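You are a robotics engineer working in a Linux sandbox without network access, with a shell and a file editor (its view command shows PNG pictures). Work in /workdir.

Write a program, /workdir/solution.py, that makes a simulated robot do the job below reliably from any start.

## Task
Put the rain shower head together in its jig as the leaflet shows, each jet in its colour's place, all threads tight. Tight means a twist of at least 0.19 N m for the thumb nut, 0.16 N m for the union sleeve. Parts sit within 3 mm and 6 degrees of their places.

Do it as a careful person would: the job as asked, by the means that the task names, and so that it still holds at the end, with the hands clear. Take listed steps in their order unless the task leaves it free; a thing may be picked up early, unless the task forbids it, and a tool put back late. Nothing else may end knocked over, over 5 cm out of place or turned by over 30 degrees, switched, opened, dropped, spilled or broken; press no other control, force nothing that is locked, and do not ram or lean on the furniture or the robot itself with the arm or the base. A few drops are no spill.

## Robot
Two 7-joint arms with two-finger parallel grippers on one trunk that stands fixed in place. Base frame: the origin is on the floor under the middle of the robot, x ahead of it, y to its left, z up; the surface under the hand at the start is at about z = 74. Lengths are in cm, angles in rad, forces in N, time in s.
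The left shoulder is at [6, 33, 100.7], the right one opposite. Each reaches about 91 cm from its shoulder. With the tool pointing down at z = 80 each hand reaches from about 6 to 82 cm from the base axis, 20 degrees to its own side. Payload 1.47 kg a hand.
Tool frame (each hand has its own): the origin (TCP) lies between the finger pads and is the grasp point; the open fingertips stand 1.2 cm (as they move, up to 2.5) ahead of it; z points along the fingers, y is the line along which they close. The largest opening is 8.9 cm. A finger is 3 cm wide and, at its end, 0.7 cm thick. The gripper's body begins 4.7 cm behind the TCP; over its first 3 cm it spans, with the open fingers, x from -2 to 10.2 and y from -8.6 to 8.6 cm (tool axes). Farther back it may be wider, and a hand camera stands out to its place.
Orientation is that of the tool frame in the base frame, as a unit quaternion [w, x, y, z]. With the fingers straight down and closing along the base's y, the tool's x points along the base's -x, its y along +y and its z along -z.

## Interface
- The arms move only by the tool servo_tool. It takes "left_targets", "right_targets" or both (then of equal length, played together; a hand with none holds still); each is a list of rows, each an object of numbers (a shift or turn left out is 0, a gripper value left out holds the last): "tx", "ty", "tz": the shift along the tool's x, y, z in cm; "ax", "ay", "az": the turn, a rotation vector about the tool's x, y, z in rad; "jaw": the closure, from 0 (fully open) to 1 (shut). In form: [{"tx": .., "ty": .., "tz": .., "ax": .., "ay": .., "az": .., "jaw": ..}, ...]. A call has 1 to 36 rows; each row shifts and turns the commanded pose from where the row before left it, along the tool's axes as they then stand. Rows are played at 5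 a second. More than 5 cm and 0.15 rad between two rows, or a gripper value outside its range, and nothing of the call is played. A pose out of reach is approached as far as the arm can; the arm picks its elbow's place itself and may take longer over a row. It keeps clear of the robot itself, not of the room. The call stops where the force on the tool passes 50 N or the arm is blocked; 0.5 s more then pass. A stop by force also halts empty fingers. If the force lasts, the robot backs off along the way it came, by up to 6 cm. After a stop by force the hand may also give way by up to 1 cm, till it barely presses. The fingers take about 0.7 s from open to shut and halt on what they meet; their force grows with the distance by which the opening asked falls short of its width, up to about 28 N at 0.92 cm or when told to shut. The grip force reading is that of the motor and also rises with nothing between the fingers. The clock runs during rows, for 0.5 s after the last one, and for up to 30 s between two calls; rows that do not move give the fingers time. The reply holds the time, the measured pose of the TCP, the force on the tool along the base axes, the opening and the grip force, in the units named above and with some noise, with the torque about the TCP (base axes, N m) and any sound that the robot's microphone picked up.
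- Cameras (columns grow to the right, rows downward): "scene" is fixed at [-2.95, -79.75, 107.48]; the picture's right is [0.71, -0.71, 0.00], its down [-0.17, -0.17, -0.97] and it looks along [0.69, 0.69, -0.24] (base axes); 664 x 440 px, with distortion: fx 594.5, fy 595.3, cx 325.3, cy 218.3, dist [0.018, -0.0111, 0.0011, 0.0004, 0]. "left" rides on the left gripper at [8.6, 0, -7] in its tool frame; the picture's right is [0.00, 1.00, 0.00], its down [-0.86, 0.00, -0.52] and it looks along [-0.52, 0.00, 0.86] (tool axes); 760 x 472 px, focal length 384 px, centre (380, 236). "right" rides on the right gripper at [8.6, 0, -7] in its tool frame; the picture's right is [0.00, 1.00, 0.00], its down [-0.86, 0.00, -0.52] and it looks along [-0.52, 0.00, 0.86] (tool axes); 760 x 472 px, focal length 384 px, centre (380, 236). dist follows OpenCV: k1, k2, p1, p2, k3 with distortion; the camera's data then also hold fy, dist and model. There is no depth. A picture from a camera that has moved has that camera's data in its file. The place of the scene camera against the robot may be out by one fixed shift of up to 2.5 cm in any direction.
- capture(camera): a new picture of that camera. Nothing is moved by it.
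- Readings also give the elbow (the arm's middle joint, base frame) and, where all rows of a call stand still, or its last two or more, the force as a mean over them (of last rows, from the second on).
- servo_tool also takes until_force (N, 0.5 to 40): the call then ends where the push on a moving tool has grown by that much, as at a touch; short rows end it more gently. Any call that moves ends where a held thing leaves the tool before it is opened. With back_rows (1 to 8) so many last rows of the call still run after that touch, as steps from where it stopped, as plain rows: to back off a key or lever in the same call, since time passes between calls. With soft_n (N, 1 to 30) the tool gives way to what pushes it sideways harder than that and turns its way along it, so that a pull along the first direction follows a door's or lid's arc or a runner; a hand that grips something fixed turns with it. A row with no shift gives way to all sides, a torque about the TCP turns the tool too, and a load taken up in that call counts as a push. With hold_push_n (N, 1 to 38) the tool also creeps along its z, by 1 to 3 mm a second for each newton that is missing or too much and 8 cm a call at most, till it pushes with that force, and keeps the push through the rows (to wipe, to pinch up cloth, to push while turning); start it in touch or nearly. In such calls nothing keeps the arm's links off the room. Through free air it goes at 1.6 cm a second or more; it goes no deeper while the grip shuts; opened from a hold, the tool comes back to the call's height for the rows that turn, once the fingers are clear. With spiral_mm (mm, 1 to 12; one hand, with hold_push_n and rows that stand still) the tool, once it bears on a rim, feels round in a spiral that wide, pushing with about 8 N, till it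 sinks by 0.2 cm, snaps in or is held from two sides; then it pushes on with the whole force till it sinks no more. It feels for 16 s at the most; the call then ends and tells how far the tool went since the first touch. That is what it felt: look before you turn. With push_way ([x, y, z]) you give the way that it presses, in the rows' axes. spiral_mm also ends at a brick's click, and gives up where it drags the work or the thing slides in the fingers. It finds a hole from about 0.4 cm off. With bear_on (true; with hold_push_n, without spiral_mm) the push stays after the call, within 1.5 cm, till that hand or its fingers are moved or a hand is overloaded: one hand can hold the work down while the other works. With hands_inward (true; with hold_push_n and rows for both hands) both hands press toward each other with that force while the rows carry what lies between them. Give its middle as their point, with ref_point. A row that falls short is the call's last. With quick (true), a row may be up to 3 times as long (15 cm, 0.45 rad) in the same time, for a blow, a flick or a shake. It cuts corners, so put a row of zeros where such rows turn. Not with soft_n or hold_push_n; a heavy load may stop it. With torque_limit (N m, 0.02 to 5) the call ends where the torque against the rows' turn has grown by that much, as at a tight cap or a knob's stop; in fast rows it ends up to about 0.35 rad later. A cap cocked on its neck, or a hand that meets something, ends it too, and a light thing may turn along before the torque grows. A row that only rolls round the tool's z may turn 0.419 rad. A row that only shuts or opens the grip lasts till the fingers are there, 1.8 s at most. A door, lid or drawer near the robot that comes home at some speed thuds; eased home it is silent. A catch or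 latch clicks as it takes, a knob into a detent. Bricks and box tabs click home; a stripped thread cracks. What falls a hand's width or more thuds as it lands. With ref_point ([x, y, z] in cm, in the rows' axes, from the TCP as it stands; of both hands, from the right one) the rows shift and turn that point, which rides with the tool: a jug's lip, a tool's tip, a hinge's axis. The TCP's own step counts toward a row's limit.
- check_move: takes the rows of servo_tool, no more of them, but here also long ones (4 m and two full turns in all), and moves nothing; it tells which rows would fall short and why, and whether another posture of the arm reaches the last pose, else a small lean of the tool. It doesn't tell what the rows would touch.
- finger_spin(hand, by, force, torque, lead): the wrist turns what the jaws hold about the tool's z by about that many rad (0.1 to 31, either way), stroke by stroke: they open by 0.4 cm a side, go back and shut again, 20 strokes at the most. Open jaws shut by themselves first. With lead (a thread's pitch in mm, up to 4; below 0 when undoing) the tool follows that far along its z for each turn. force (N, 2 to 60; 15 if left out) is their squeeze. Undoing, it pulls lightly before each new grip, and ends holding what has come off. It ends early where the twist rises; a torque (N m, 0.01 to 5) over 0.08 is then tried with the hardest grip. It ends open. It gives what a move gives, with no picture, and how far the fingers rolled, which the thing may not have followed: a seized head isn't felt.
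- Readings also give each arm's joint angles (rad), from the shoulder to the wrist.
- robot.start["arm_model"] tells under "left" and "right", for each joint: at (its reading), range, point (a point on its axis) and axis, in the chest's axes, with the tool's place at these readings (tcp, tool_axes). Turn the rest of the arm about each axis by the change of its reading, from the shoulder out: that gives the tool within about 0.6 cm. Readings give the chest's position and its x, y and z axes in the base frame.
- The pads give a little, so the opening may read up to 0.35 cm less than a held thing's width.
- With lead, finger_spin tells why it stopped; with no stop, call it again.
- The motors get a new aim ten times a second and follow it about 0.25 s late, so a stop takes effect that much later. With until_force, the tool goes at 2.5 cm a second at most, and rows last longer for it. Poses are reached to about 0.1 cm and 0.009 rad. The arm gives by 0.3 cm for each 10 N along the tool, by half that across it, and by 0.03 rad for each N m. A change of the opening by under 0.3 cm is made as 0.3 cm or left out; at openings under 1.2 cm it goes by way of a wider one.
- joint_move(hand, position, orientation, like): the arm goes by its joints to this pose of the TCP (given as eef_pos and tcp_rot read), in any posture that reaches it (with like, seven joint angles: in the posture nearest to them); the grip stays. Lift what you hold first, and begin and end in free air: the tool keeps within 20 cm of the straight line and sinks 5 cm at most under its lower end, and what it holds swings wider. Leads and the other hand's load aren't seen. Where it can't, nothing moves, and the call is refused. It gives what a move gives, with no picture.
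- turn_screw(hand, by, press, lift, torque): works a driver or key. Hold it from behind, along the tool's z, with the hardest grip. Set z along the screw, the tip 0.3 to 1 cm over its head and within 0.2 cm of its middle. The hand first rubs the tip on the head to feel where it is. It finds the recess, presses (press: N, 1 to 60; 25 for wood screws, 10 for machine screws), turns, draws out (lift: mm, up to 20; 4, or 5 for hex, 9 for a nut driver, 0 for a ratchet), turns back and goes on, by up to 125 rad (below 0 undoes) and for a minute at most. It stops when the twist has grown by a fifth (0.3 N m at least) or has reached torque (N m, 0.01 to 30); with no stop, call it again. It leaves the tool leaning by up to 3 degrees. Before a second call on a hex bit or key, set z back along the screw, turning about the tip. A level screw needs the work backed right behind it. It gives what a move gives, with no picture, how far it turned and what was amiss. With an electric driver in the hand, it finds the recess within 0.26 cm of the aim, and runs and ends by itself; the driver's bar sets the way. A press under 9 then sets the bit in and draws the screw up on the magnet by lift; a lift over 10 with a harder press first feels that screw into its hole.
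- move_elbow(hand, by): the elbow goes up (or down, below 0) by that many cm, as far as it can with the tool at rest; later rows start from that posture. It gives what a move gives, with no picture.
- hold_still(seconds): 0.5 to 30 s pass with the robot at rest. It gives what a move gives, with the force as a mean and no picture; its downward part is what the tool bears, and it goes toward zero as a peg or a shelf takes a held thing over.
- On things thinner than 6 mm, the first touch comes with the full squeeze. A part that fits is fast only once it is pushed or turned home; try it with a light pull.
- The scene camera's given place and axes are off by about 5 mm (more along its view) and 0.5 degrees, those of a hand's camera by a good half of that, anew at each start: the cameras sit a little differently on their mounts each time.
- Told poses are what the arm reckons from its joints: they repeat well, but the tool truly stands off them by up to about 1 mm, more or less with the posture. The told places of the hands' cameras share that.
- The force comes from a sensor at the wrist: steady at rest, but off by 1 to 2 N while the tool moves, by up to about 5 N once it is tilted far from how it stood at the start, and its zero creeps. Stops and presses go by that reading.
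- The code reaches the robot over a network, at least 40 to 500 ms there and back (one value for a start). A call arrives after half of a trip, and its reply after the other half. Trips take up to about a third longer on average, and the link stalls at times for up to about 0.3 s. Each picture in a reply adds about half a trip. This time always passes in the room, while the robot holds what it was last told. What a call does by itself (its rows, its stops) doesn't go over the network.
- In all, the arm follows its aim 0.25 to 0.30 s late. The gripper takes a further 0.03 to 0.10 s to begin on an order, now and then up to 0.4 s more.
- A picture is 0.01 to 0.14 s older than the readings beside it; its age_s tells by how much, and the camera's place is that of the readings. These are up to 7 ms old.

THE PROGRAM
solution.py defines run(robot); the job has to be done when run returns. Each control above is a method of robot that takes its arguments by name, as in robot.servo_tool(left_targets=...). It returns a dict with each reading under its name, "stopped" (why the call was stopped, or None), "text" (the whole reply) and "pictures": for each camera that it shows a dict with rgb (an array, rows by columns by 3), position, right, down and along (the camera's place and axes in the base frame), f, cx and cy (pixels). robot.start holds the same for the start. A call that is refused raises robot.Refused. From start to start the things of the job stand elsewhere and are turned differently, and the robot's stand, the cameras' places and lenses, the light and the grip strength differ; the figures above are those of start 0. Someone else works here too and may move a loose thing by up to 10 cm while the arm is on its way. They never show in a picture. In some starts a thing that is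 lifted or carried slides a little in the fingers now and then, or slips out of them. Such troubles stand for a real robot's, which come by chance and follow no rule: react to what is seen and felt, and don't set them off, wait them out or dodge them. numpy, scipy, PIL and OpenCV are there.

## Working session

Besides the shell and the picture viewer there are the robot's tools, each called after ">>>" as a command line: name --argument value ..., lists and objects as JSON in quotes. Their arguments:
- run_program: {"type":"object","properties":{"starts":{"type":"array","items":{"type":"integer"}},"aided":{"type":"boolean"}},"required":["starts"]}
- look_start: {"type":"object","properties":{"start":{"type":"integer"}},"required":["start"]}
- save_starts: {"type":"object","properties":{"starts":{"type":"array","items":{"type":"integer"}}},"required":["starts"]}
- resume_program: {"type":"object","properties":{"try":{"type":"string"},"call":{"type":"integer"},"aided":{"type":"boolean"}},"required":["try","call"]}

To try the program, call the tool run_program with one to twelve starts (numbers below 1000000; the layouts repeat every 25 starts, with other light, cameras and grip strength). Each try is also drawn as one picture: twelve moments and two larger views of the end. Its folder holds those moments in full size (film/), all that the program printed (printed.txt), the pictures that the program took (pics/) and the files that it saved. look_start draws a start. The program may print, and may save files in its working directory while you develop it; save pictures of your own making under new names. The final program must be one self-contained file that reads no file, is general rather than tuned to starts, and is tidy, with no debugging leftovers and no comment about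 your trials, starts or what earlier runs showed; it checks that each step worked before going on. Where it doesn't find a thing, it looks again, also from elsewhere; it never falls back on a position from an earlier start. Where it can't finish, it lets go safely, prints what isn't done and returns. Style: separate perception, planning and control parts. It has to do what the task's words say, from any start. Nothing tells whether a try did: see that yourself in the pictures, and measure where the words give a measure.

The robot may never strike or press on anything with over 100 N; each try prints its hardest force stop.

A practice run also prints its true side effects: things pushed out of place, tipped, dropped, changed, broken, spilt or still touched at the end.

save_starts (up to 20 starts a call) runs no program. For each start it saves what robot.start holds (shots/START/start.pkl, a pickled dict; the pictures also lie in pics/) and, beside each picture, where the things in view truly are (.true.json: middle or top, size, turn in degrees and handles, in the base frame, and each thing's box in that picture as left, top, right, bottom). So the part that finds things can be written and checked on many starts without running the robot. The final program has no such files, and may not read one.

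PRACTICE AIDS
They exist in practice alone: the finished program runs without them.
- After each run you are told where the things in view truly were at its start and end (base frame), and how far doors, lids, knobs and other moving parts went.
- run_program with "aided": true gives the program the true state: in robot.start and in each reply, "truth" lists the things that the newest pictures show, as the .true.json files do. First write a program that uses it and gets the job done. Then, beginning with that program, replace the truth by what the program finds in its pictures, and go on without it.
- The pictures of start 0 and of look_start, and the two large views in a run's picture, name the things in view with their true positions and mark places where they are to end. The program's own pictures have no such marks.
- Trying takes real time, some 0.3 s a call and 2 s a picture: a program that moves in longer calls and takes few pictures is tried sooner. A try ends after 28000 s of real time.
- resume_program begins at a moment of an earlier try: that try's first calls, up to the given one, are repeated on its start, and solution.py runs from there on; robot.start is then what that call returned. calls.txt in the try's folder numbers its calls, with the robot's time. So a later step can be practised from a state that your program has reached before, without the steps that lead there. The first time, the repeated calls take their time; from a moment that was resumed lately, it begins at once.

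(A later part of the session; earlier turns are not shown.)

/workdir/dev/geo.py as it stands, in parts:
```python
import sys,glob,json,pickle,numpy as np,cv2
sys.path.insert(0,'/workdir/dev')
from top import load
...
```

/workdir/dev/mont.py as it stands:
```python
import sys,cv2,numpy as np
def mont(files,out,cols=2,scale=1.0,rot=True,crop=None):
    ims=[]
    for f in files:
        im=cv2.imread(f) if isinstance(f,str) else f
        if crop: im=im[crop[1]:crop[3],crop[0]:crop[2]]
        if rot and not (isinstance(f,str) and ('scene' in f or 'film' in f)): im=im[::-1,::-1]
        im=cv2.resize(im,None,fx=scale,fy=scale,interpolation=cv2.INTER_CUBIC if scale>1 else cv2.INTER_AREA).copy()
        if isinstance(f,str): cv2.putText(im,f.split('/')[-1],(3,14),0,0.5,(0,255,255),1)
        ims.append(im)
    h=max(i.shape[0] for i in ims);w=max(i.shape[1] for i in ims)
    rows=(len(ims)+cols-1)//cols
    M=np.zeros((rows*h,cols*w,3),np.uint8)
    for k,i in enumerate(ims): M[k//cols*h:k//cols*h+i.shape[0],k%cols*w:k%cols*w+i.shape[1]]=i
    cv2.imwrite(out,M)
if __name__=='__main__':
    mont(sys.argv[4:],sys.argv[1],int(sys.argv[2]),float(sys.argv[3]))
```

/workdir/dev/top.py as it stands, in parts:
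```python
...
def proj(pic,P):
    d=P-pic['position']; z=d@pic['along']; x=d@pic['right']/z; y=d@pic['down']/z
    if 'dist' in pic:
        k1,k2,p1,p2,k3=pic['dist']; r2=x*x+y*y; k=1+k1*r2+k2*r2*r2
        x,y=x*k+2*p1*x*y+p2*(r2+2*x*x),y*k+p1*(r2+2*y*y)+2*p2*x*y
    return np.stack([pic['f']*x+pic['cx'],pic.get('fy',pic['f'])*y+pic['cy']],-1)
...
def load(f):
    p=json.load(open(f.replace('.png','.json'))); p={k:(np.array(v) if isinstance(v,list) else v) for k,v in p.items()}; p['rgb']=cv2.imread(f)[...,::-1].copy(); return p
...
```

View /workdir/pics/a.png

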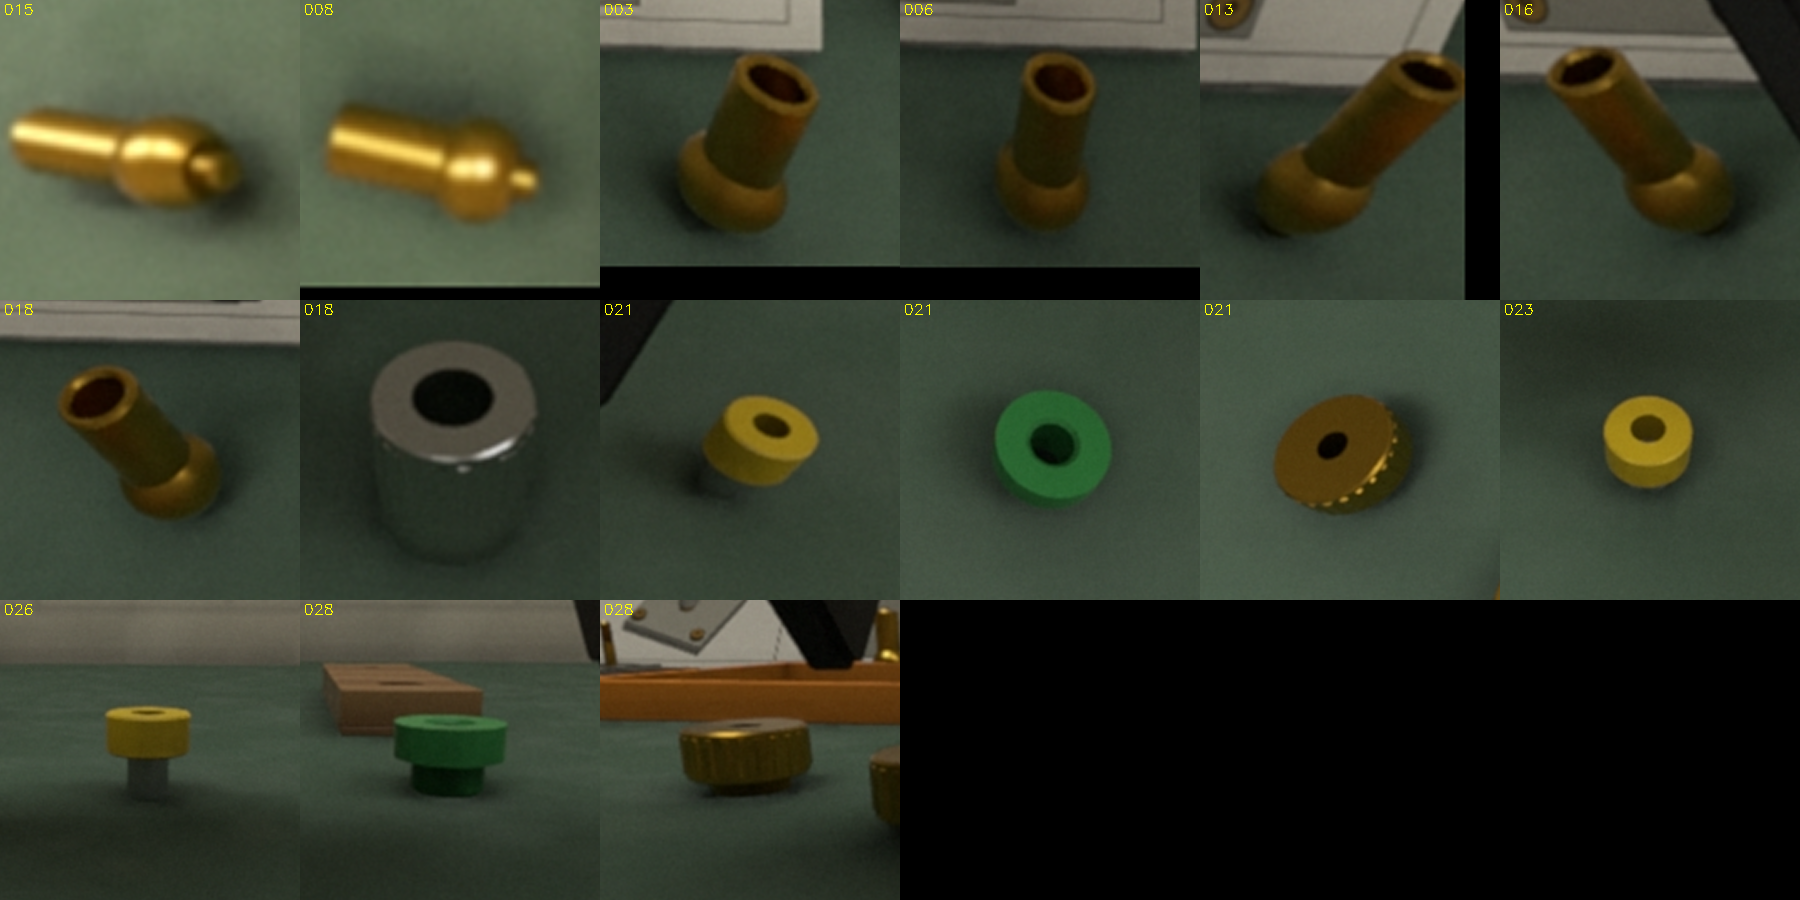

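```bash
mkdir -p /workdir/src && cd /workdir && cat > src/1_models.py <<'E'
"""Assembles the rain shower head in its jig with two arms and their hand cameras.

The file has five parts: models of the things, perception, planning, control and
the job itself. Lengths are in cm, angles in rad, forces in N and torques in N m.
"""
import itertools
from dataclasses import dataclass

import cv2
import numpy as np
from scipy.ndimage import map_coordinates, maximum_filter
from scipy.spatial.transform import Rotation

# =============================================================================
# Models
# =============================================================================

DEG = np.pi / 180
UP = np.array([0.0, 0.0, 1.0])
TABLE_Z = 74.0
MAX_OPENING = 8.89


def unit(v):
    v = np.asarray(v, float)
    return v / np.maximum(np.linalg.norm(v, axis=-1, keepdims=True), 1e-9)


def xyz(x, y, z):
    return np.stack(np.broadcast_arrays(x, y, z), axis=-1).astype(float)


def turn(vector):
    return Rotation.from_rotvec(vector).as_matrix()


def heading(yaw):
    return xyz(np.cos(yaw), np.sin(yaw), 0)


def bearing(v):
    return np.arctan2(v[1], v[0])


def wrap(angle, period=2 * np.pi):
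    return (angle + period / 2) % period - period / 2


def flat_distance(a, b):
    return float(np.hypot(a[0] - b[0], a[1] - b[1]))


class Pose:
    """A rigid placement: calling it maps points from its own frame to the outer one."""

    def __init__(self, p, R=None):
        self.p = np.array(p, float)
        self.R = np.eye(3) if R is None else R

    def __call__(self, points):
        return np.asarray(points) @ self.R.T + self.p

    def __matmul__(self, other):
        return Pose(self(other.p), self.R @ other.R)

    def inverse(self):
        return Pose(-self.p @ self.R, self.R.T)

    def shifted(self, by):
        return Pose(self.p + by, self.R)

    def raised(self, by):
        return self.shifted(by * UP)

    def turned(self, vector, about):
        R = turn(vector)
        return Pose(about + R @ (self.p - about), R @ self.R)

    def levelled(self):
        """The nearest pose whose z axis points straight up."""
        return self.turned(unit(np.cross(self.axis, UP)) * self.tilt, self.p)

    @property
    def axis(self):
        return self.R[:, 2]

    @property
    def tilt(self):
        return float(np.arccos(np.clip(self.R[2, 2], -1, 1)))

    @property
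    def yaw(self):
        return bearing(self.R[:, 0])


def circle(radius, z, x=0.0, y=0.0):
    """Edge elements of a level circle: rows of a point and its tangent."""
    a = np.linspace(0, 2 * np.pi, int(14 + 14 * radius), endpoint=False)
    return np.hstack([radius * heading(a) + [x, y, z], heading(a + np.pi / 2)])


def line(start, end, step=0.3):
    start, end = np.asarray(start, float), np.asarray(end, float)
    n = max(1, int(np.linalg.norm(end - start) / step))
    points = start + np.outer((np.arange(n) + 0.5) / n, end - start)
    return np.hstack([points, np.tile(unit(end - start), (n, 1))])


def corners(half, z=0.0):
    return xyz(half * np.array([1, -1, -1, 1]), half * np.array([1, 1, -1, -1]), z)


def square(half, z):
    c = corners(half, z)
    return np.vstack([line(c[i - 1], c[i], 0.6) for i in range(4)])


class Round:
    """A turned part, standing on its foot at the origin: cylinders (radius, from, to)."""

    def __init__(self, name, colour, sections, bores=(0, 0), ball=None, rests=()):
        self.name, self.colour, self.sections = name, colour, sections
        self.ball = ball            # radius and height of a spherical section
        self.rests = rests          # tilts at which it can lie on a level surface
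        self.height = sections[-1][2]
        self.middle = UP * self.height / 2
        self._z = np.arange(-0.1, self.height + 0.1, 0.02)
        self._r = np.full_like(self._z, -1.0)
        for r, z0, z1 in sections:
            self._r[(self._z > z0 + 0.02) & (self._z < z1 - 0.02)] = r
        if ball:
            bulge = ball[0] ** 2 - (self._z - ball[1]) ** 2
            self._r = np.where(bulge > 0, np.maximum(self._r, np.sqrt(abs(bulge))), self._r)
        self.radius = self._r.max()
        radii = [0] + [r for r, _, _ in sections] + [0]
        rims = [circle(r, z) for r, z in zip(bores, (0, self.height)) if r]
        for i, (r, z0, z1) in enumerate(sections):
            rims += [circle(r, z) for z, beside in ((z0, radii[i]), (z1, radii[i + 2])) if r > beside]
        self._rims = np.vstack(rims)
        ends = ((sections[0][0], bores[0], 0), (sections[-1][0], bores[1], self.height))
        self._skin = np.vstack([circle((r + bore) / 2, z) for r, bore, z in ends]
                               + [circle(r, (z0 + z1) / 2) for r, z0, z1 in sections])[:, :3]

    def _in_sight(self, points, eye):
        steps = np.geomspace(0.08, 5.0, 26)[:, None, None]
        way = points + steps * unit(eye - points)
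        inside = np.hypot(way[..., 0], way[..., 1]) < np.interp(way[..., 2], self._z, self._r) - 0.03
        return ~inside.any(axis=0)

    def edges(self, eye):
        """The rims and outlines that show from eye."""
        found = [self._rims]
        for (r, z0, z1), side in itertools.product(self.sections, (-1, 1)):
            if np.hypot(*eye[:2]) > r + 0.15 * abs(eye[2]):
                at = r * heading(bearing(eye) + side * np.arccos(r / np.hypot(*eye[:2])))
                found.append(line(at + z0 * UP, at + z1 * UP))
        if self.ball:
            facing = Rotation.align_vectors([eye - self.ball[1] * UP], [UP])[0].as_matrix()
            ring = circle(self.ball[0], 0)
            found.append(np.hstack([ring[:, :3] @ facing.T + self.ball[1] * UP, ring[:, 3:] @ facing.T]))
        found = np.vstack(found)
        return found[self._in_sight(found[:, :3], eye)]

    def skin(self, eye):
        """Surface points that show the part's colour from eye."""
        return self._skin[self._in_sight(self._skin, eye)]

    def depth(self, tilt):
        """How far the lowest point lies under the middle at this tilt."""
        solid = self._r > 0
        along = (self.middle[2] - self._z[solid]) * np.cos(tilt) + 0.03 * abs(np.cos(tilt))
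        return float((along + self._r[solid] * np.sin(tilt)).max())

    def resting(self, middle, floor, tilt=0.0, yaw=0.0):
        """The pose on a level floor, with the top leaning toward yaw."""
        R = turn(yaw * UP) @ turn([0, tilt, 0])
        return Pose([middle[0], middle[1], floor + self.depth(tilt)] - R @ self.middle, R)


class Flat:
    """A square part: fixed edges, and round posts that stand on it."""

    def __init__(self, name, colour, half, height, rims, skin, posts=()):
        self.name, self.colour, self.half, self.height = name, colour, half, height
        self.middle = UP * height / 2
        self._rims, self._skin, self._posts = np.vstack(rims), skin, posts

    def edges(self, eye):
        return np.vstack([self._rims] + [post.edges(eye - at) + [*at, 0, 0, 0] for post, at in self._posts])

    def skin(self, eye):
        return self._skin


def jet(name, colour):
    return Round(name, colour, [(1.12, 0, 0.55), (1.43, 0.55, 0.85), (0.88, 0.85, 2.05)], (0.5, 0.5),
                 rests=(61 * DEG, 115 * DEG))


RAIN_JET, MIST_JET, MASSAGE_JET = jet("rain jet", "blue"), jet("mist jet", "white"), jet("massage jet", "red")
NUT = Round("thumb nut", "gold", [(0.9, 0, 0.3), (1.27, 0.3, 1.5)], (0.3, 0.3), rests=(90 * DEG,))
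LIMITER = Round("flow limiter", "green", [(0.81, 0, 0.7), (1.25, 0.7, 1.6)], (0.45, 0.47),
                rests=(58 * DEG, 90 * DEG))
BALL_JOINT = Round("ball joint", "gold", [(0.38, 0, 0.5), (0.73, 1.0, 4.7)], (0, 0.53), ball=(1.05, 1.3),
                   rests=(96 * DEG,))
SLEEVE = Round("union sleeve", "steel", [(1.75, 0, 3.5)], (1.35, 0.875), rests=(90 * DEG,))
FILTER = Round("inlet filter", "gold", [(0.47, 0, 1.0), (0.95, 1.0, 2.0)], (0, 0.4), rests=(64 * DEG, 90 * DEG))
KIT = {RAIN_JET: 4, MIST_JET: 4, MASSAGE_JET: 1, NUT: 4, LIMITER: 1, BALL_JOINT: 1, SLEEVE: 1, FILTER: 1}

# The face plate's frame has its origin in the middle of its upper face.
PLATE_LEVEL = 0.95          # that face over the table
RIM_HEIGHT = 0.6
JIG_HALF = 9.4
HOLE_PITCH, HOLE_RADIUS = 4.2, 1.19
HOLES = [xyz(i, k, 0) * HOLE_PITCH for i in (1, 0, -1) for k in (1, 0, -1)]
JET_FOR_HOLE = [(MASSAGE_JET, MIST_JET, RAIN_JET)[np.count_nonzero(hole)] for hole in HOLES]
STUD_FEET = corners(6.3)
STUD = Round("stud", "gold", [(0.27, 0, 3.05)])
STUD_END = Round("stud end", "gold", [(0.27, 0, 1.05)])
SPIGOT = Round("spigot", "gold", [(1.3, 0, 2.42)], (0, 0.88))
STUD_POSTS = [(STUD, foot) for foot in STUD_FEET]
STUD_SKIN = np.vstack([STUD_FEET + z * UP for z in (2.3, 2.6, 2.9)])

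COVER = Flat("back cover", "steel", 8.0, 1.38, [square(8.0, 1.38)] + [circle(0.4, 1.38, *at[:2]) for at in STUD_FEET],
             square(7.0, 1.38)[::3, :3], [(SPIGOT, 1.38 * UP)])
SEAL = Flat("seal frame", "orange", 7.45, 1.6, [square(7.45, 1.6), square(7.0, 1.6)], square(7.22, 1.6)[:, :3])


def face_plate(filled=()):
    """The face plate as it looks with jets in the holes of these numbers."""
    rims = [circle(1.43, 0.3, *at[:2]) if i in filled else circle(HOLE_RADIUS, 0, *at[:2])
            for i, at in enumerate(HOLES)]
    return Flat("face plate", "gold", 8.0, 0.0, rims, STUD_SKIN, STUD_POSTS)


def fingertip(opening):
    """How far the fingertips stand ahead of the TCP; they swing on links 5.5 cm long."""
    return np.sqrt(5.5 ** 2 - (opening / 2 - 0.9) ** 2) - 2.98


def finger_blocks(opening):
    """The corners of the convex pieces of both fingers, in the tool frame."""
    pieces = [(1.5, 0.0, 4.2, 0.7, 0.7), (0.6, 0.8, 4.2, 1.35, 1.35), (1.9, 4.1, 7.5, 1.2, 4.2)]
    return [np.array([[x, side * (opening / 2 + y), fingertip(opening) - back]
                      for back, thick in ((front, thin), (rear, thick))
                      for y in (0, thick) for x in (-half, half)])
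            for side in (-1, 1) for half, front, rear, thin, thick in pieces]
E
cat > src/2_perception.py <<'E'


# =============================================================================
# Perception
# =============================================================================

CAMERA_IN_TOOL = Pose([8.6, 0, -7.05], np.array([[0, -0.856, -0.517], [1, 0, 0], [0, -0.517, 0.856]]))
CELL = 0.4                  # of the maps seen from above
MAP_X, MAP_Y = np.meshgrid(np.arange(20, 112, CELL), np.arange(-76, 76, CELL), indexing="ij")


def ramp(value, zero, one):
    return np.clip((value - zero) / (one - zero), 0, 1)


# How well a pixel shows a colour, from its redness, blueness and brightness
# (all logarithmic, and taken against the table's).
COLOURS = {
    "table": lambda r, b, v: ramp(np.hypot(r, b), 0.13, 0.07),
    "blue": lambda r, b, v: ramp(b - r, 0.2, 0.45),
    "red": lambda r, b, v: ramp(r, 0.45, 0.7) * ramp(b, -0.35, -0.2),
    "green": lambda r, b, v: ramp(r, -0.1, -0.25) * ramp(b, 0.05, -0.1),
    "gold": lambda r, b, v: ramp(b - 0.3 * np.maximum(v, 0), -0.18, -0.35) * ramp(r, -0.05, 0.1),
    "orange": lambda r, b, v: ramp(r + 0.3 * b, 0.22, 0.32) * ramp(b, -0.2, -0.35),
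    "white": lambda r, b, v: ramp(np.hypot(r - 0.19, b - 0.13), 0.19, 0.12) * ramp(v, -0.4, 0.0),
    "steel": lambda r, b, v: ramp(np.hypot(r - 0.2, b - 0.07), 0.2, 0.14),
    "black": lambda r, b, v: ramp(v, -0.3, -0.55) * ramp(np.hypot(r, b), 0.07, 0.13),
}


class Camera:
    """What has been learnt about one hand camera."""

    def __init__(self):
        self.mount = np.zeros(6)    # its shift and turn from the told place, in its own axes
        self.table_tone = np.array([-0.14, -0.22, 4.6], np.float32)


class View:
    """A hand camera's picture, with its geometry and its colour and edge maps."""

    def __init__(self, picture, camera, opening):
        self.camera = camera
        self.told = Pose(picture["position"], np.column_stack([picture[k] for k in ("right", "down", "along")]))
        self.f = picture["f"]
        self.centre = np.array([picture["cx"], picture["cy"]]) - 0.5
        self.rgb = cv2.GaussianBlur(np.asarray(picture["rgb"], np.float32), (0, 0), 0.8)
        log = np.log(self.rgb + 12)
        tone = np.dstack([log[..., 0] - log[..., 1], log[..., 2] - log[..., 1], log[..., 1]])
        sample = tone[::4, ::4].reshape(-1, 3)
        table = sample[np.linalg.norm(sample[:, :2] - camera.table_tone[:2], axis=1) < 0.13]
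        if len(table) > 0.1 * len(sample):
            camera.table_tone = np.median(table, axis=0)
        self.tone = tone - camera.table_tone
        gx, gy = (cv2.Sobel(log, cv2.CV_32F, *order, scale=1 / 8) for order in ((1, 0), (0, 1)))
        xx, yy, xy = (gx * gx).sum(2), (gy * gy).sum(2), (gx * gy).sum(2)
        self.grain = np.dstack([xx - yy, 2 * xy]) / (xx + yy + 0.05 ** 2)[..., None]
        self.clear = np.zeros(tone.shape[:2], np.uint8)
        self.clear[3:-3, 3:-3] = 1
        for block in finger_blocks(opening):
            self.hide((self.told @ CAMERA_IN_TOOL.inverse())(block), 3 if camera.mount.any() else 24)

    @property
    def pose(self):
        return self.told @ Pose(self.camera.mount[:3], turn(self.camera.mount[3:]))

    def project(self, points):
        local = self.pose.inverse()(points)
        return self.f * local[..., :2] / np.maximum(local[..., 2:], 0.5) + self.centre

    def on_level(self, pixels, z):
        """Where the rays through these pixels meet the level z."""
        pose = self.pose
        rays = np.insert((pixels - self.centre) / self.f, 2, 1, axis=-1) @ pose.R.T
        return pose.p + rays * (z - pose.p[2]) / np.minimum(rays[..., 2:], -0.05)

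    def hide(self, points, margin):
        """Leaves the outline of these points, and margin pixels round it, out of account."""
        hull = cv2.convexHull(self.project(points).round().astype(np.int32))
        cv2.fillConvexPoly(self.clear, hull, 0)
        cv2.polylines(self.clear, [hull], True, 0, 2 * margin)

    def at(self, pixels):
        """The index of the nearest pixels; what lies outside falls on the unclear border."""
        rows, cols = self.clear.shape
        return (np.clip(pixels[..., 1] + 0.5, 0, rows - 1).astype(int),
                np.clip(pixels[..., 0] + 0.5, 0, cols - 1).astype(int))

    def sees(self, points):
        return self.clear[self.at(self.project(points))] > 0

    def colour(self, name, index=Ellipsis):
        return COLOURS[name](*np.moveaxis(self.tone[index], -1, 0))

    def outline(self, shape, pose):
        """The shape's visible edge points, with their pixels and normals in the picture."""
        edges = shape.edges(pose.inverse()(self.pose.p))
        points = pose(edges[:, :3])
        pixels = self.project(points)
        along = unit(self.project(points + 0.01 * edges[:, 3:] @ pose.R.T) - pixels)
        return points, pixels, along[:, ::-1] * [1, -1]

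    def nearest_edges(self, pixels, normals, reach):
        """How far along each normal the picture has an edge, and a weight for it."""
        steps = np.arange(-reach - 0.75, reach + 0.8, 0.25)
        way = pixels[:, None] + normals[:, None] * steps[:, None]
        values = np.stack([map_coordinates(self.rgb[..., c], [way[..., 1], way[..., 0]], order=1, mode="nearest")
                           for c in range(3)], axis=-1)
        rise = np.linalg.norm(values[:, 6:] - values[:, :-6], axis=-1)
        steps = steps[3:-3]
        peak = np.zeros_like(rise, bool)
        peak[:, 1:-1] = (rise[:, 1:-1] >= rise[:, :-2]) & (rise[:, 1:-1] > rise[:, 2:])
        contrast = peak * rise / (values[:, 3:-3].mean(-1) + 25)
        best = (contrast * np.exp(-0.7 * (steps / reach) ** 2)).argmax(axis=1)
        weight = ramp(contrast[np.arange(len(best)), best], 0.04, 0.2) * self.clear[self.at(pixels)]
        return steps[best], weight


def match(shape, pose, views, shifts=np.zeros((1, 3))):
    """How well the views show the shape at pose (0 to 1), for each of the shifts."""
    edge, edge_count, tint, tint_count, needed = 0.0, 0.0, 0.0, 1e-6, 1.0
    for view in views:
        points, _, normals = view.outline(shape, pose)
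        index = view.at(view.project(points + shifts[:, None]))
        doubled = np.column_stack([normals[:, 0] ** 2 - normals[:, 1] ** 2, 2 * normals[:, 0] * normals[:, 1]])
        edge = edge + ((view.grain[index] * doubled).sum(-1) * view.clear[index]).sum(-1)
        edge_count = edge_count + view.clear[index].sum(-1)
        needed = max(needed, min(0.6 * len(points), 60))
        skin = pose(shape.skin(pose.inverse()(view.pose.p)))
        index = view.at(view.project(skin + shifts[:, None]))
        tint = tint + (view.colour(shape.colour, index) * view.clear[index]).sum(-1)
        tint_count = tint_count + view.clear[index].sum(-1)
    return edge / np.maximum(edge_count, needed) * ramp(tint / tint_count, 0.1, 0.5) + np.zeros(len(shifts))


def slide(shape, pose, views, reach, step):
    """The best match, and its pose, among level shifts of up to reach."""
    ticks = np.arange(-reach, reach + step / 2, step)
    shifts = xyz(*np.meshgrid(ticks, ticks), 0).reshape(-1, 3)
    scores = match(shape, pose, views, shifts)
    return float(scores.max()), pose.shifted(shifts[scores.argmax()])


def edge_equations(shape, pose, view, reach):
    """The misfit of each edge element, its weight, and how it changes with a shift and
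    turn of the shape (base axes, about its middle) and of the camera (its own axes)."""
    points, pixels, normals = view.outline(shape, pose)
    misfit, weight = view.nearest_edges(pixels, normals, reach)
    local = view.pose.inverse()(points)
    pull = view.f / local[:, 2:] * np.column_stack([normals, -(normals * local[:, :2]).sum(1) / local[:, 2]])
    pull_base = pull @ view.pose.R.T
    by_shape = np.hstack([pull_base, np.cross(points - pose(shape.middle), pull_base)])
    return misfit, weight, by_shape, -np.hstack([pull, np.cross(local, pull)])


def robust_step(jacobian, misfit, weight, moved, play, tolerance):
    """A least-squares step that discounts outliers and keeps moved + step near 0, within play."""
    step = np.zeros(len(play))
    for _ in range(6):
        w = 0.25 * weight / (1 + ((misfit - jacobian @ step) / tolerance) ** 2)
        step = np.linalg.solve((jacobian.T * w) @ jacobian + np.diag(play ** -2.0),
                               jacobian.T @ (w * misfit) - moved / play ** 2)
    return step


def fit(shape, pose, views, play, axes=np.eye(3), reaches=(4, 3, 2, 2)):
    """Draws the shape's edges onto the views'. play tells how far the pose may be out:
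    three shifts and three turns along the given axes."""
    basis = np.kron(np.eye(2), axes)
    play, moved = np.maximum(play, 1e-5), np.zeros(6)
    for reach in reaches:
        misfit, weight, jacobian, _ = map(np.concatenate, zip(*(edge_equations(shape, pose, v, reach) for v in views)))
        step = robust_step(jacobian @ basis, misfit, weight, moved, play, 0.3 * reach)
        moved += step
        step = basis @ step
        pose = pose.turned(step[3:], pose(shape.middle)).shifted(step[:3])
    return pose


def calibrate(camera, views, plate):
    """Finds how the camera sits on its mount from views of the empty face plate,
    taken from several sides. Returns the plate's pose as that arm has it."""
    shape = face_plate()
    play = np.array([1, 1, 0.3, 1e-5, 1e-5, 0.1] + [0.4] * 3 + [0.01] * 3)
    holes = np.array(HOLES)
    targets = []
    for view in views:
        own = slide(shape, plate, [view], 1.5, 0.1)[1]
        own = fit(shape, own, [view], [1, 1, 1, 0.01, 0.01, 0.1], reaches=(7, 5, 3, 2))
        targets.append(view.project(own(holes)))
    for reach in (None, None, 3, 2, 2):
        rows = []
        for view, target in zip(views, targets):
            if reach:
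                rows.append(edge_equations(shape, plate, view, reach))
                continue
            points, _, normals = view.outline(shape, plate)
            nearest = np.linalg.norm(points[:, None] - plate(holes), axis=-1)
            misfit = ((target - view.project(plate(holes)))[nearest.argmin(1)] * normals).sum(1)
            rows.append((misfit, 1.0 * (nearest.min(1) < 1.5), *edge_equations(shape, plate, view, 1)[2:]))
        misfit, weight, by_shape, by_camera = map(np.concatenate, zip(*rows))
        step = robust_step(np.hstack([by_shape, by_camera]), misfit, weight,
                           np.r_[np.zeros(6), camera.mount], play, 0.6 if reach else 50)
        plate = plate.turned(step[3:6], plate.p).shifted(step[:3])
        camera.mount += step[6:]
    return plate


def from_above(views, colour, z):
    """A map of how well the views show the colour at level z, and of how many see each cell."""
    total, count = np.zeros((2, *MAP_X.shape), np.float32)
    for view in views:
        index = view.at(view.project(xyz(MAP_X, MAP_Y, z)))
        total += view.colour(colour, index) * view.clear[index]
        count += view.clear[index]
    return total / np.maximum(count, 1), count


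def find_square(views, z, bands):
    """Finds a square pattern at level z. bands: (colour, weight, test), where test picks
    the cells, by their offsets from the pattern's middle, that count for that colour."""
    maps = {colour: from_above(views, colour, z)[0] for colour, _, _ in bands}
    ticks = np.arange(-36, 37) * CELL
    x, y = np.meshgrid(ticks, ticks, indexing="ij")
    best_score, best_pose = -np.inf, None
    for yaw in np.arange(-45, 45, 3) * DEG:
        u, v = x * np.cos(yaw) + y * np.sin(yaw), y * np.cos(yaw) - x * np.sin(yaw)
        score = 0
        for colour, weight, test in bands:
            cells = test(u, v).astype(np.float32)
            score = score + cv2.filter2D(maps[colour], -1, weight * cells / cells.sum(), borderType=cv2.BORDER_CONSTANT)
        if score.max() > best_score:
            cell = score.argmax()
            best_score, best_pose = score.max(), Pose([MAP_X.flat[cell], MAP_Y.flat[cell], z], turn(yaw * UP))
    return best_pose


def band(inner, outer):
    return lambda u, v: (np.maximum(abs(u), abs(v)) >= inner) & (np.maximum(abs(u), abs(v)) <= outer)


def in_holes(u, v):
    return band(0, 6)(u, v) & (np.hypot(wrap(u, HOLE_PITCH), wrap(v, HOLE_PITCH)) < 1.0)


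PATTERNS = {
    "face plate": [("black", 1, band(8.2, 9.2)), ("black", 1, in_holes), ("black", -2, band(5.8, 7.2)),
                   ("table", 0.5, band(10.2, 11)), ("table", -1, band(0, 9))],
    "seal frame": [("orange", 2, band(6.9, 7.6)), ("table", 0.5, band(0, 6)), ("orange", -1, band(8.6, 9.6))],
    "back cover": [("steel", 1, band(4, 7.8)), ("black", -1, band(4, 7.8)), ("table", 1, band(8.4, 9.6)),
                   ("gold", 0.7, band(0, 1.2))],
}
LEVEL_PLAY = np.array([1, 1, 0.03, 0, 0, 0.2])
FREE_PLAY = np.array([1, 1, 1, 0.5, 0.5, 0.5])


@dataclass(eq=False)
class Thing:
    """A part where it was last seen."""
    shape: object
    pose: Pose
    score: float = 1.0

    @property
    def middle(self):
        return self.pose(self.shape.middle)


def settle(shape, pose, views, reach, play=LEVEL_PLAY):
    """The shape as the views show it within reach of pose."""
    pose = fit(shape, slide(shape, pose, views, reach, max(0.04, reach / 10))[1], views, play)
    return Thing(shape, pose, float(match(shape, pose, views)[0]))


def find_flat(shape, views, level):
    """The best candidate for a square part whose origin is at this level."""
    pose = find_square(views, level + 0.7 * shape.height, PATTERNS[shape.name]).raised(-0.7 * shape.height)
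    return settle(shape, pose, views, 0.8)


def spots(views, colour, z):
    """The places at level z where the views show a patch of the colour."""
    tint = from_above(views, colour, z)[0]
    blob = cv2.GaussianBlur(tint, (0, 0), 0.8 / CELL)
    blob -= cv2.GaussianBlur(tint, (0, 0), 3.0 / CELL)
    peaks = (blob == maximum_filter(blob, 7)) & (blob > 0.15)
    return xyz(MAP_X[peaks], MAP_Y[peaks], z)[np.argsort(-blob[peaks])]


def best_views(views, point, count=3):
    """The nearest of the views that show the point and what is round it."""
    showing = [view for view in views if view.sees(point + corners(1.0)).sum() >= 3]
    return sorted(showing, key=lambda view: np.linalg.norm(view.pose.p - point))[:count]


def find_standing(shape, spot, floor, views):
    return settle(shape, shape.resting(spot, floor), views, 1.5 if shape.height > 3 else 0.9)


def find_fallen(shape, spot, floor, views):
    """The best match near spot among the ways in which a round part can lie or stand on its head."""
    poses = [shape.resting(spot, floor, np.pi)]
    poses += [shape.resting(spot, floor, tilt, yaw) for tilt in shape.rests for yaw in np.arange(0, 360, 20) * DEG]
    ranked = sorted((slide(shape, pose, views, 1.05, 0.15) for pose in poses), key=lambda found: -found[0])
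    play = np.array([1, 1, 0.05, 0.03, 0.03, 0.5])
    return max((settle(shape, pose, views, 0.12, play) for _, pose in ranked[:5]), key=lambda thing: thing.score)
E
cat > dev/lib.py <<'E'
import sys,glob,json,pickle,time,os
sys.path.insert(0,'/workdir/dev')
from top import load
from mont import mont
for _f in sorted(glob.glob('/workdir/src/[0-8]_*.py')): exec(compile(open(_f).read(),_f,'exec'))
np.set_printoptions(precision=2,suppress=True,linewidth=170)
def crop(view,shape,pose,size=200,half=None,label='',dots=True):
    c=pose(shape.middle); u=view.project(c); d=view.pose.inverse()(c)[2]
    h=(half or (3.2 if isinstance(shape,Round) else 12))*384/d; s=size/2/h
    M=np.array([[s,0,size/2-s*u[0]],[0,s,size/2-s*u[1]]])
    src=(255*(view.rgb[...,::-1]/255)**0.7); src[view.clear==0]*=[1.3,0.8,0.8]
    im=cv2.warpAffine(src,M,(size,size),flags=cv2.INTER_CUBIC).clip(0,255).astype(np.uint8)
    if dots:
      for q in view.outline(shape,pose)[1]@M[:,:2].T+M[:,2]:
        if 0<=q[0]<size-1 and 0<=q[1]<size-1: im[int(q[1]):int(q[1])+2,int(q[0]):int(q[0])+2]=(255,0,255)
    im=im[::-1,::-1].copy(); cv2.putText(im,label,(2,12),0,0.42,(0,255,255)); return im
E
cat > /tmp/t1.py <<'E'
exec(open('/workdir/dev/lib.py').read())
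ims=[];big=[]
for d in sorted(glob.glob('runs/014_*')):
    cams={'left':Camera(),'right':Camera()}
    fs=[f for f in sorted(glob.glob(d+'/pics/*.png')) if 'scene' not in f]
    t=time.time()
    V=[View(load(f),cams[f.split('_')[-1][:-4]],8.89 if '/000' in f else 0) for f in fs]
    pl=find_flat(face_plate(),V,74.95); print(d,time.time()-t,pl.pose.p,pl.score,pl.pose.yaw/DEG)
    for c in cams.values():
        vs=[v for v in V if v.camera is c and v.sees(pl.pose(np.array(HOLES))).mean()>0.6]
        p=calibrate(c,vs,pl.pose); print(len(vs),p.p,c.mount[:3],c.mount[3:]/DEG,match(face_plate(),p,vs))
    big.append(crop(best_views(V,p.p)[0],face_plate(),p,480))
    for s in(SEAL,COVER):
        th=find_flat(s,V,74); print(s.name,th.pose.p,th.pose.yaw/DEG,th.score,time.time()-t); big.append(crop(best_views(V,th.pose.p)[0],s,th.pose,480))
    for s in KIT:
        F=[find_standing(s,p,74,best_views(V,p)) for p in spots(V,s.colour,74+0.7*s.height) if best_views(V,p)]
        F.sort(key=lambda f:-f.score); print(s.name,len(F),np.array([f.score for f in F[:KIT[s]+3]]),round(time.time()-t,1))
        if d[-1] in '23': ims+=[crop(best_views(V,f.middle)[0],s,f.pose,150,label=f'{s.name[:9]} {f.score:.2f}') for f in F[max(0,KIT[s]-2):KIT[s]+2] if best_views(V,f.middle)]
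mont(ims,'pics/a.png',12,1,False);mont(big[6:],'pics/b.png',3,1,False)
E
python3 /tmp/t1.py
```

```text
runs/014_start100 2.215611219406128 [66.9  -3.02 74.97] 0.40798842068645286 0.18151527906343606
2 [66.7  -3.02 74.98] [ 0. -0. -0.] [-0.1  -0.01  0.33] [0.81]
2 [66.6  -2.87 75.29] [-0.19 -0.09  0.03] [ 0.17 -0.35 -0.18] [0.79]
seal frame [ 67.18 -24.76  74.02] -5.0938431176578725 0.8542057997795054 3.4621992111206055
back cover [69.52 21.22 74.02] 3.260368940121396 0.7675661353659349 4.665784120559692
rain jet 4 [0.87 0.85 0.83 0.69] 4.9
mist jet 83 [0.91 0.91 0.75 0.74 0.21 0.2  0.19] 7.2
massage jet 1 [0.85] 7.3
thumb nut 26 [0.81 0.79 0.75 0.71 0.45 0.35 0.34] 8.0
flow limiter 1 [0.74] 8.1
ball joint 26 [0.7  0.45 0.41 0.39] 9.2
union sleeve 71 [0.47 0.29 0.27 0.24] 11.1
inlet filter 26 [0.94 0.52 0.48 0.47] 12.0
runs/014_start101 2.5338051319122314 [67.1  -7.86 74.92] 0.3434275838842776 -0.24846860579755195
1 [66.6  -7.58 75.2 ] [-0.   -0.    0.06] [0.13 0.07 0.  ] [0.86]
2 [67.01 -7.89 74.74] [ 0.   -0.   -0.02] [-0.02  0.16 -0.35] [0.8]
seal frame [ 65.56 -28.61  73.92] 10.2706284626464 0.8612232589719528 3.7923784255981445
back cover [66.95 20.15 74.07] 7.232955638602776 0.5405678934675852 5.166415452957153
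rain jet 4 [0.7  0.68 0.56 0.55] 5.4
mist jet 83 [0.77 0.68 0.68 0.55 0.22 0.2  0.17] 8.5
massage jet 1 [0.65] 8.6
thumb nut 28 [0.92 0.82 0.69 0.59 0.56 0.33 0.28] 9.5
flow limiter 1 [0.48] 9.6
ball joint 21 [0.84 0.36 0.28 0.19] 10.4
union sleeve 81 [0.59 0.3  0.29 0.26] 12.7
inlet filter 32 [0.66 0.54 0.44 0.43] 13.8
runs/014_start102 2.351060628890991 [71.84  2.03 74.94] 0.4892422765088438 0.08593896850286718
1 [71.93  2.12 74.88] [ 0.    0.   -0.02] [ 0.14 -0.17 -0.  ] [0.78]
2 [71.69  2.03 74.69] [-0.36 -0.02 -0.04] [0.01 0.2  0.05] [0.79]
seal frame [ 75.2  -23.56  73.94] -11.00588565029896 0.939471159091183 3.5505990982055664
back cover [75.18 35.45 74.  ] -43.638412851577975 0.7343061590384267 4.766540288925171
rain jet 4 [0.79 0.64 0.61 0.58] 5.1
mist jet 90 [0.91 0.91 0.91 0.72 0.21 0.19 0.19] 8.3
massage jet 1 [0.76] 8.5
thumb nut 26 [0.84 0.81 0.8  0.79 0.45 0.35 0.27] 9.4
flow limiter 1 [0.77] 9.5
ball joint 21 [0.78 0.34 0.19 0.18] 10.3
union sleeve 73 [0.7  0.34 0.29 0.25] 12.4
inlet filter 27 [0.67 0.47 0.45 0.44] 13.3
runs/014_start103 2.1392502784729004 [61.97  1.85 74.88] 0.5848120433371471 -0.07865334941838997
3 [61.92  1.86 74.68] [ 0.02 -0.1  -0.05] [0.03 0.08 0.14] [0.78]
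3 [61.96  2.08 74.98] [-0.16 -0.18 -0.03] [-0.32 -0.17  0.01] [0.78]
seal frame [ 62.95 -26.42  73.97] -5.271641886933655 0.9485245563657911 3.572187900543213
back cover [63.58 25.54 73.85] -6.434281032390827 0.7557223610894565 4.836303472518921
rain jet 4 [0.83 0.83 0.79 0.73] 5.1
mist jet 87 [0.85 0.84 0.83 0.82 0.33 0.25 0.19] 8.1
massage jet 1 [0.77] 8.3
thumb nut 23 [0.86 0.86 0.85 0.84 0.43 0.41 0.26] 9.1
flow limiter 1 [0.83] 9.3
ball joint 20 [0.31 0.27 0.26 0.22] 10.1
union sleeve 88 [0.68 0.27 0.25 0.24] 12.8
inlet filter 26 [0.91 0.52 0.47 0.42] 13.7
```

View /workdir/pics/a.png

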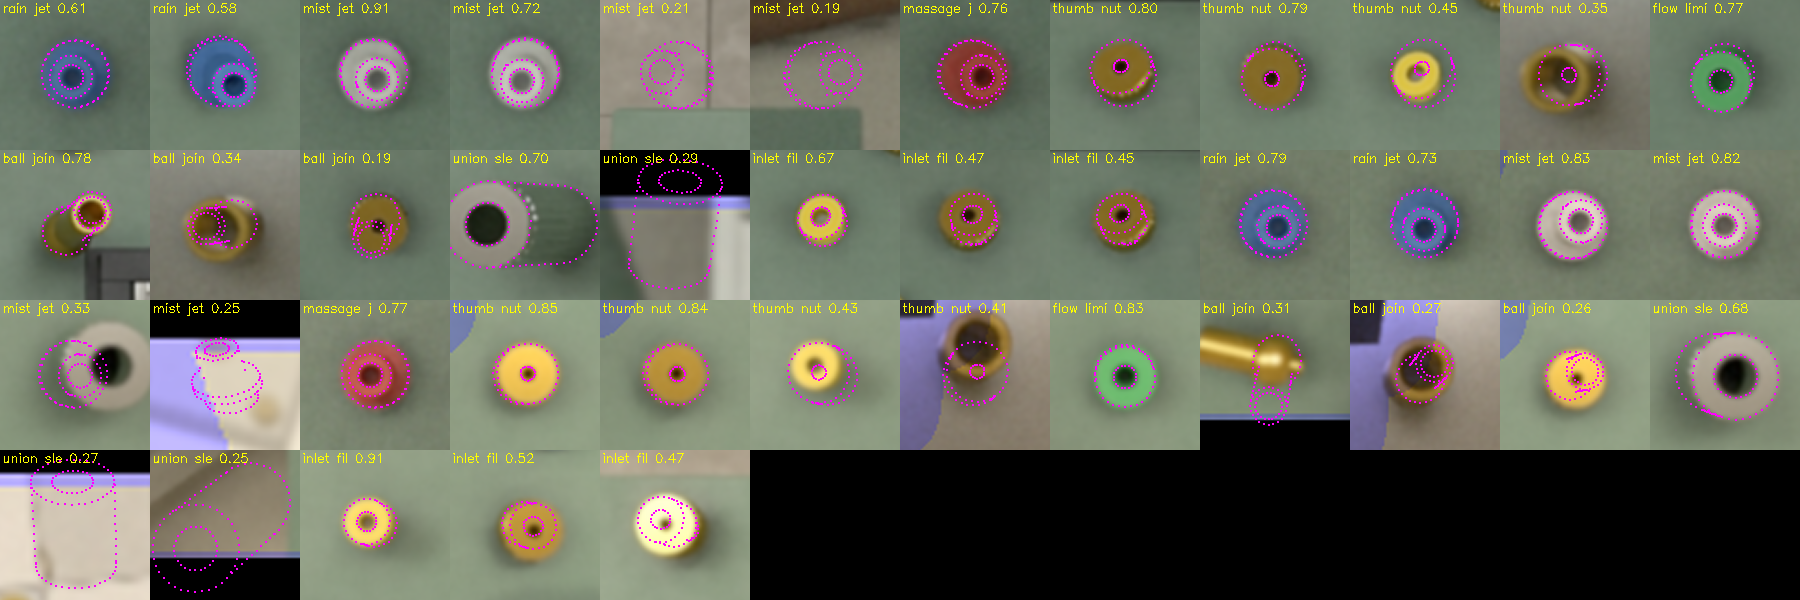

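View /workdir/pics/b.png

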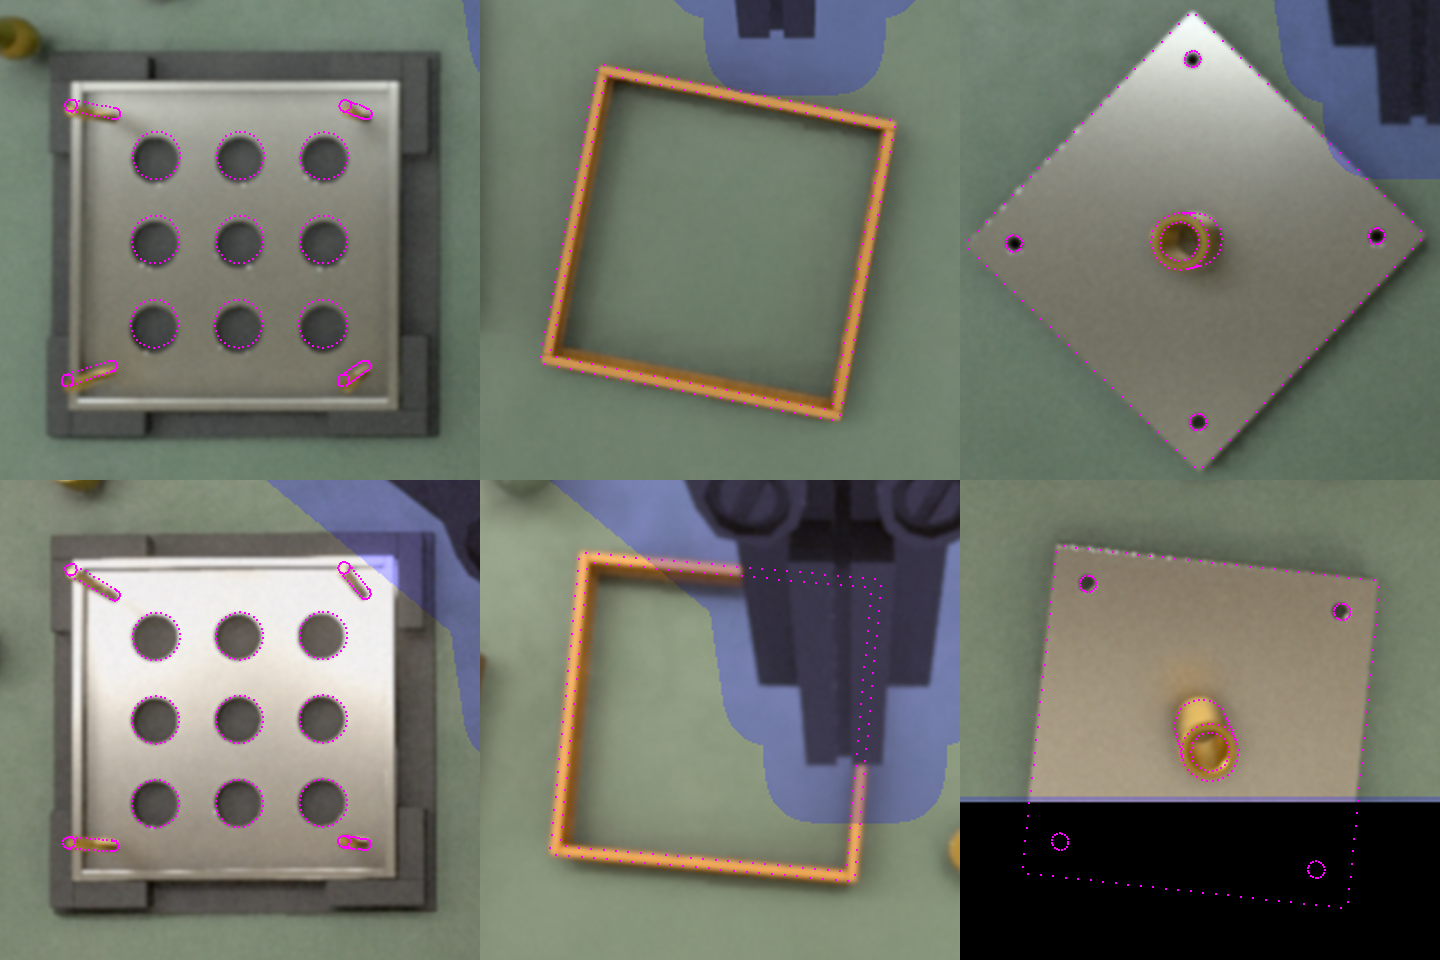

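```bash
cd /workdir && cat > /tmp/t2.py <<'E'
exec(open('/workdir/dev/lib.py').read())
p=load('shots/0/pics/000_scene.png')
K=np.array([[p['f'],0,p['cx']],[0,p['fy'],p['cy']],[0,0,1]])
def ray(u):
    x,y=cv2.undistortPoints(np.array([[u]],float),K,p['dist'])[0,0]; return p['right']*x+p['down']*y+p['along']
o=p['position']
B=[o+ray(u)*(74-o[2])/ray(u)[2] for u in((299,238),(468,281))]; print(B,np.linalg.norm(B[0]-B[1]))
d=unit(B[0]-B[1])
for b,u in zip(B,((345,113),(515,122))):
    r=ray(u); T=o+r*((b-o)@d)/(r@d); print(T,T-b,np.degrees(np.arctan2((T-b)[2],np.hypot(*(T-b)[:2]))))
ims=[]
for d in sorted(glob.glob('runs/014_*')):
    cams={'left':Camera(),'right':Camera()}
    fs=[f for f in sorted(glob.glob(d+'/pics/*.png')) if 'scene' not in f]
    V=[View(load(f),cams[f.split('_')[-1][:-4]],8.89 if '/000' in f else 0) for f in fs]
    t,n=from_above(V,'table',74);w,n=from_above(V,'white',74)
    ims.append((np.dstack([w,t*n>0.7,n/6])*255).clip(0,255).astype(np.uint8)[::-1,::-1])
mont(ims,'pics/a.png',2,2,False)
E
python3 /tmp/t2.py; grep -h -A6 "check_move" runs/00[3-6]*/solution.py | head -20; grep -h -i "fall\|reach" runs/*/printed.txt | cut -c1-400 | head
```

```text
[array([78.3 ,  9.29, 74.  ]), array([ 80.17, -30.21,  74.  ])] 39.54649723213005
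[92.87  9.98 99.2 ] [14.57  0.69 25.2 ] 59.93752213315687
[ 93.44 -29.59  99.39] [13.27  0.63 25.39] 62.381992251480796
```

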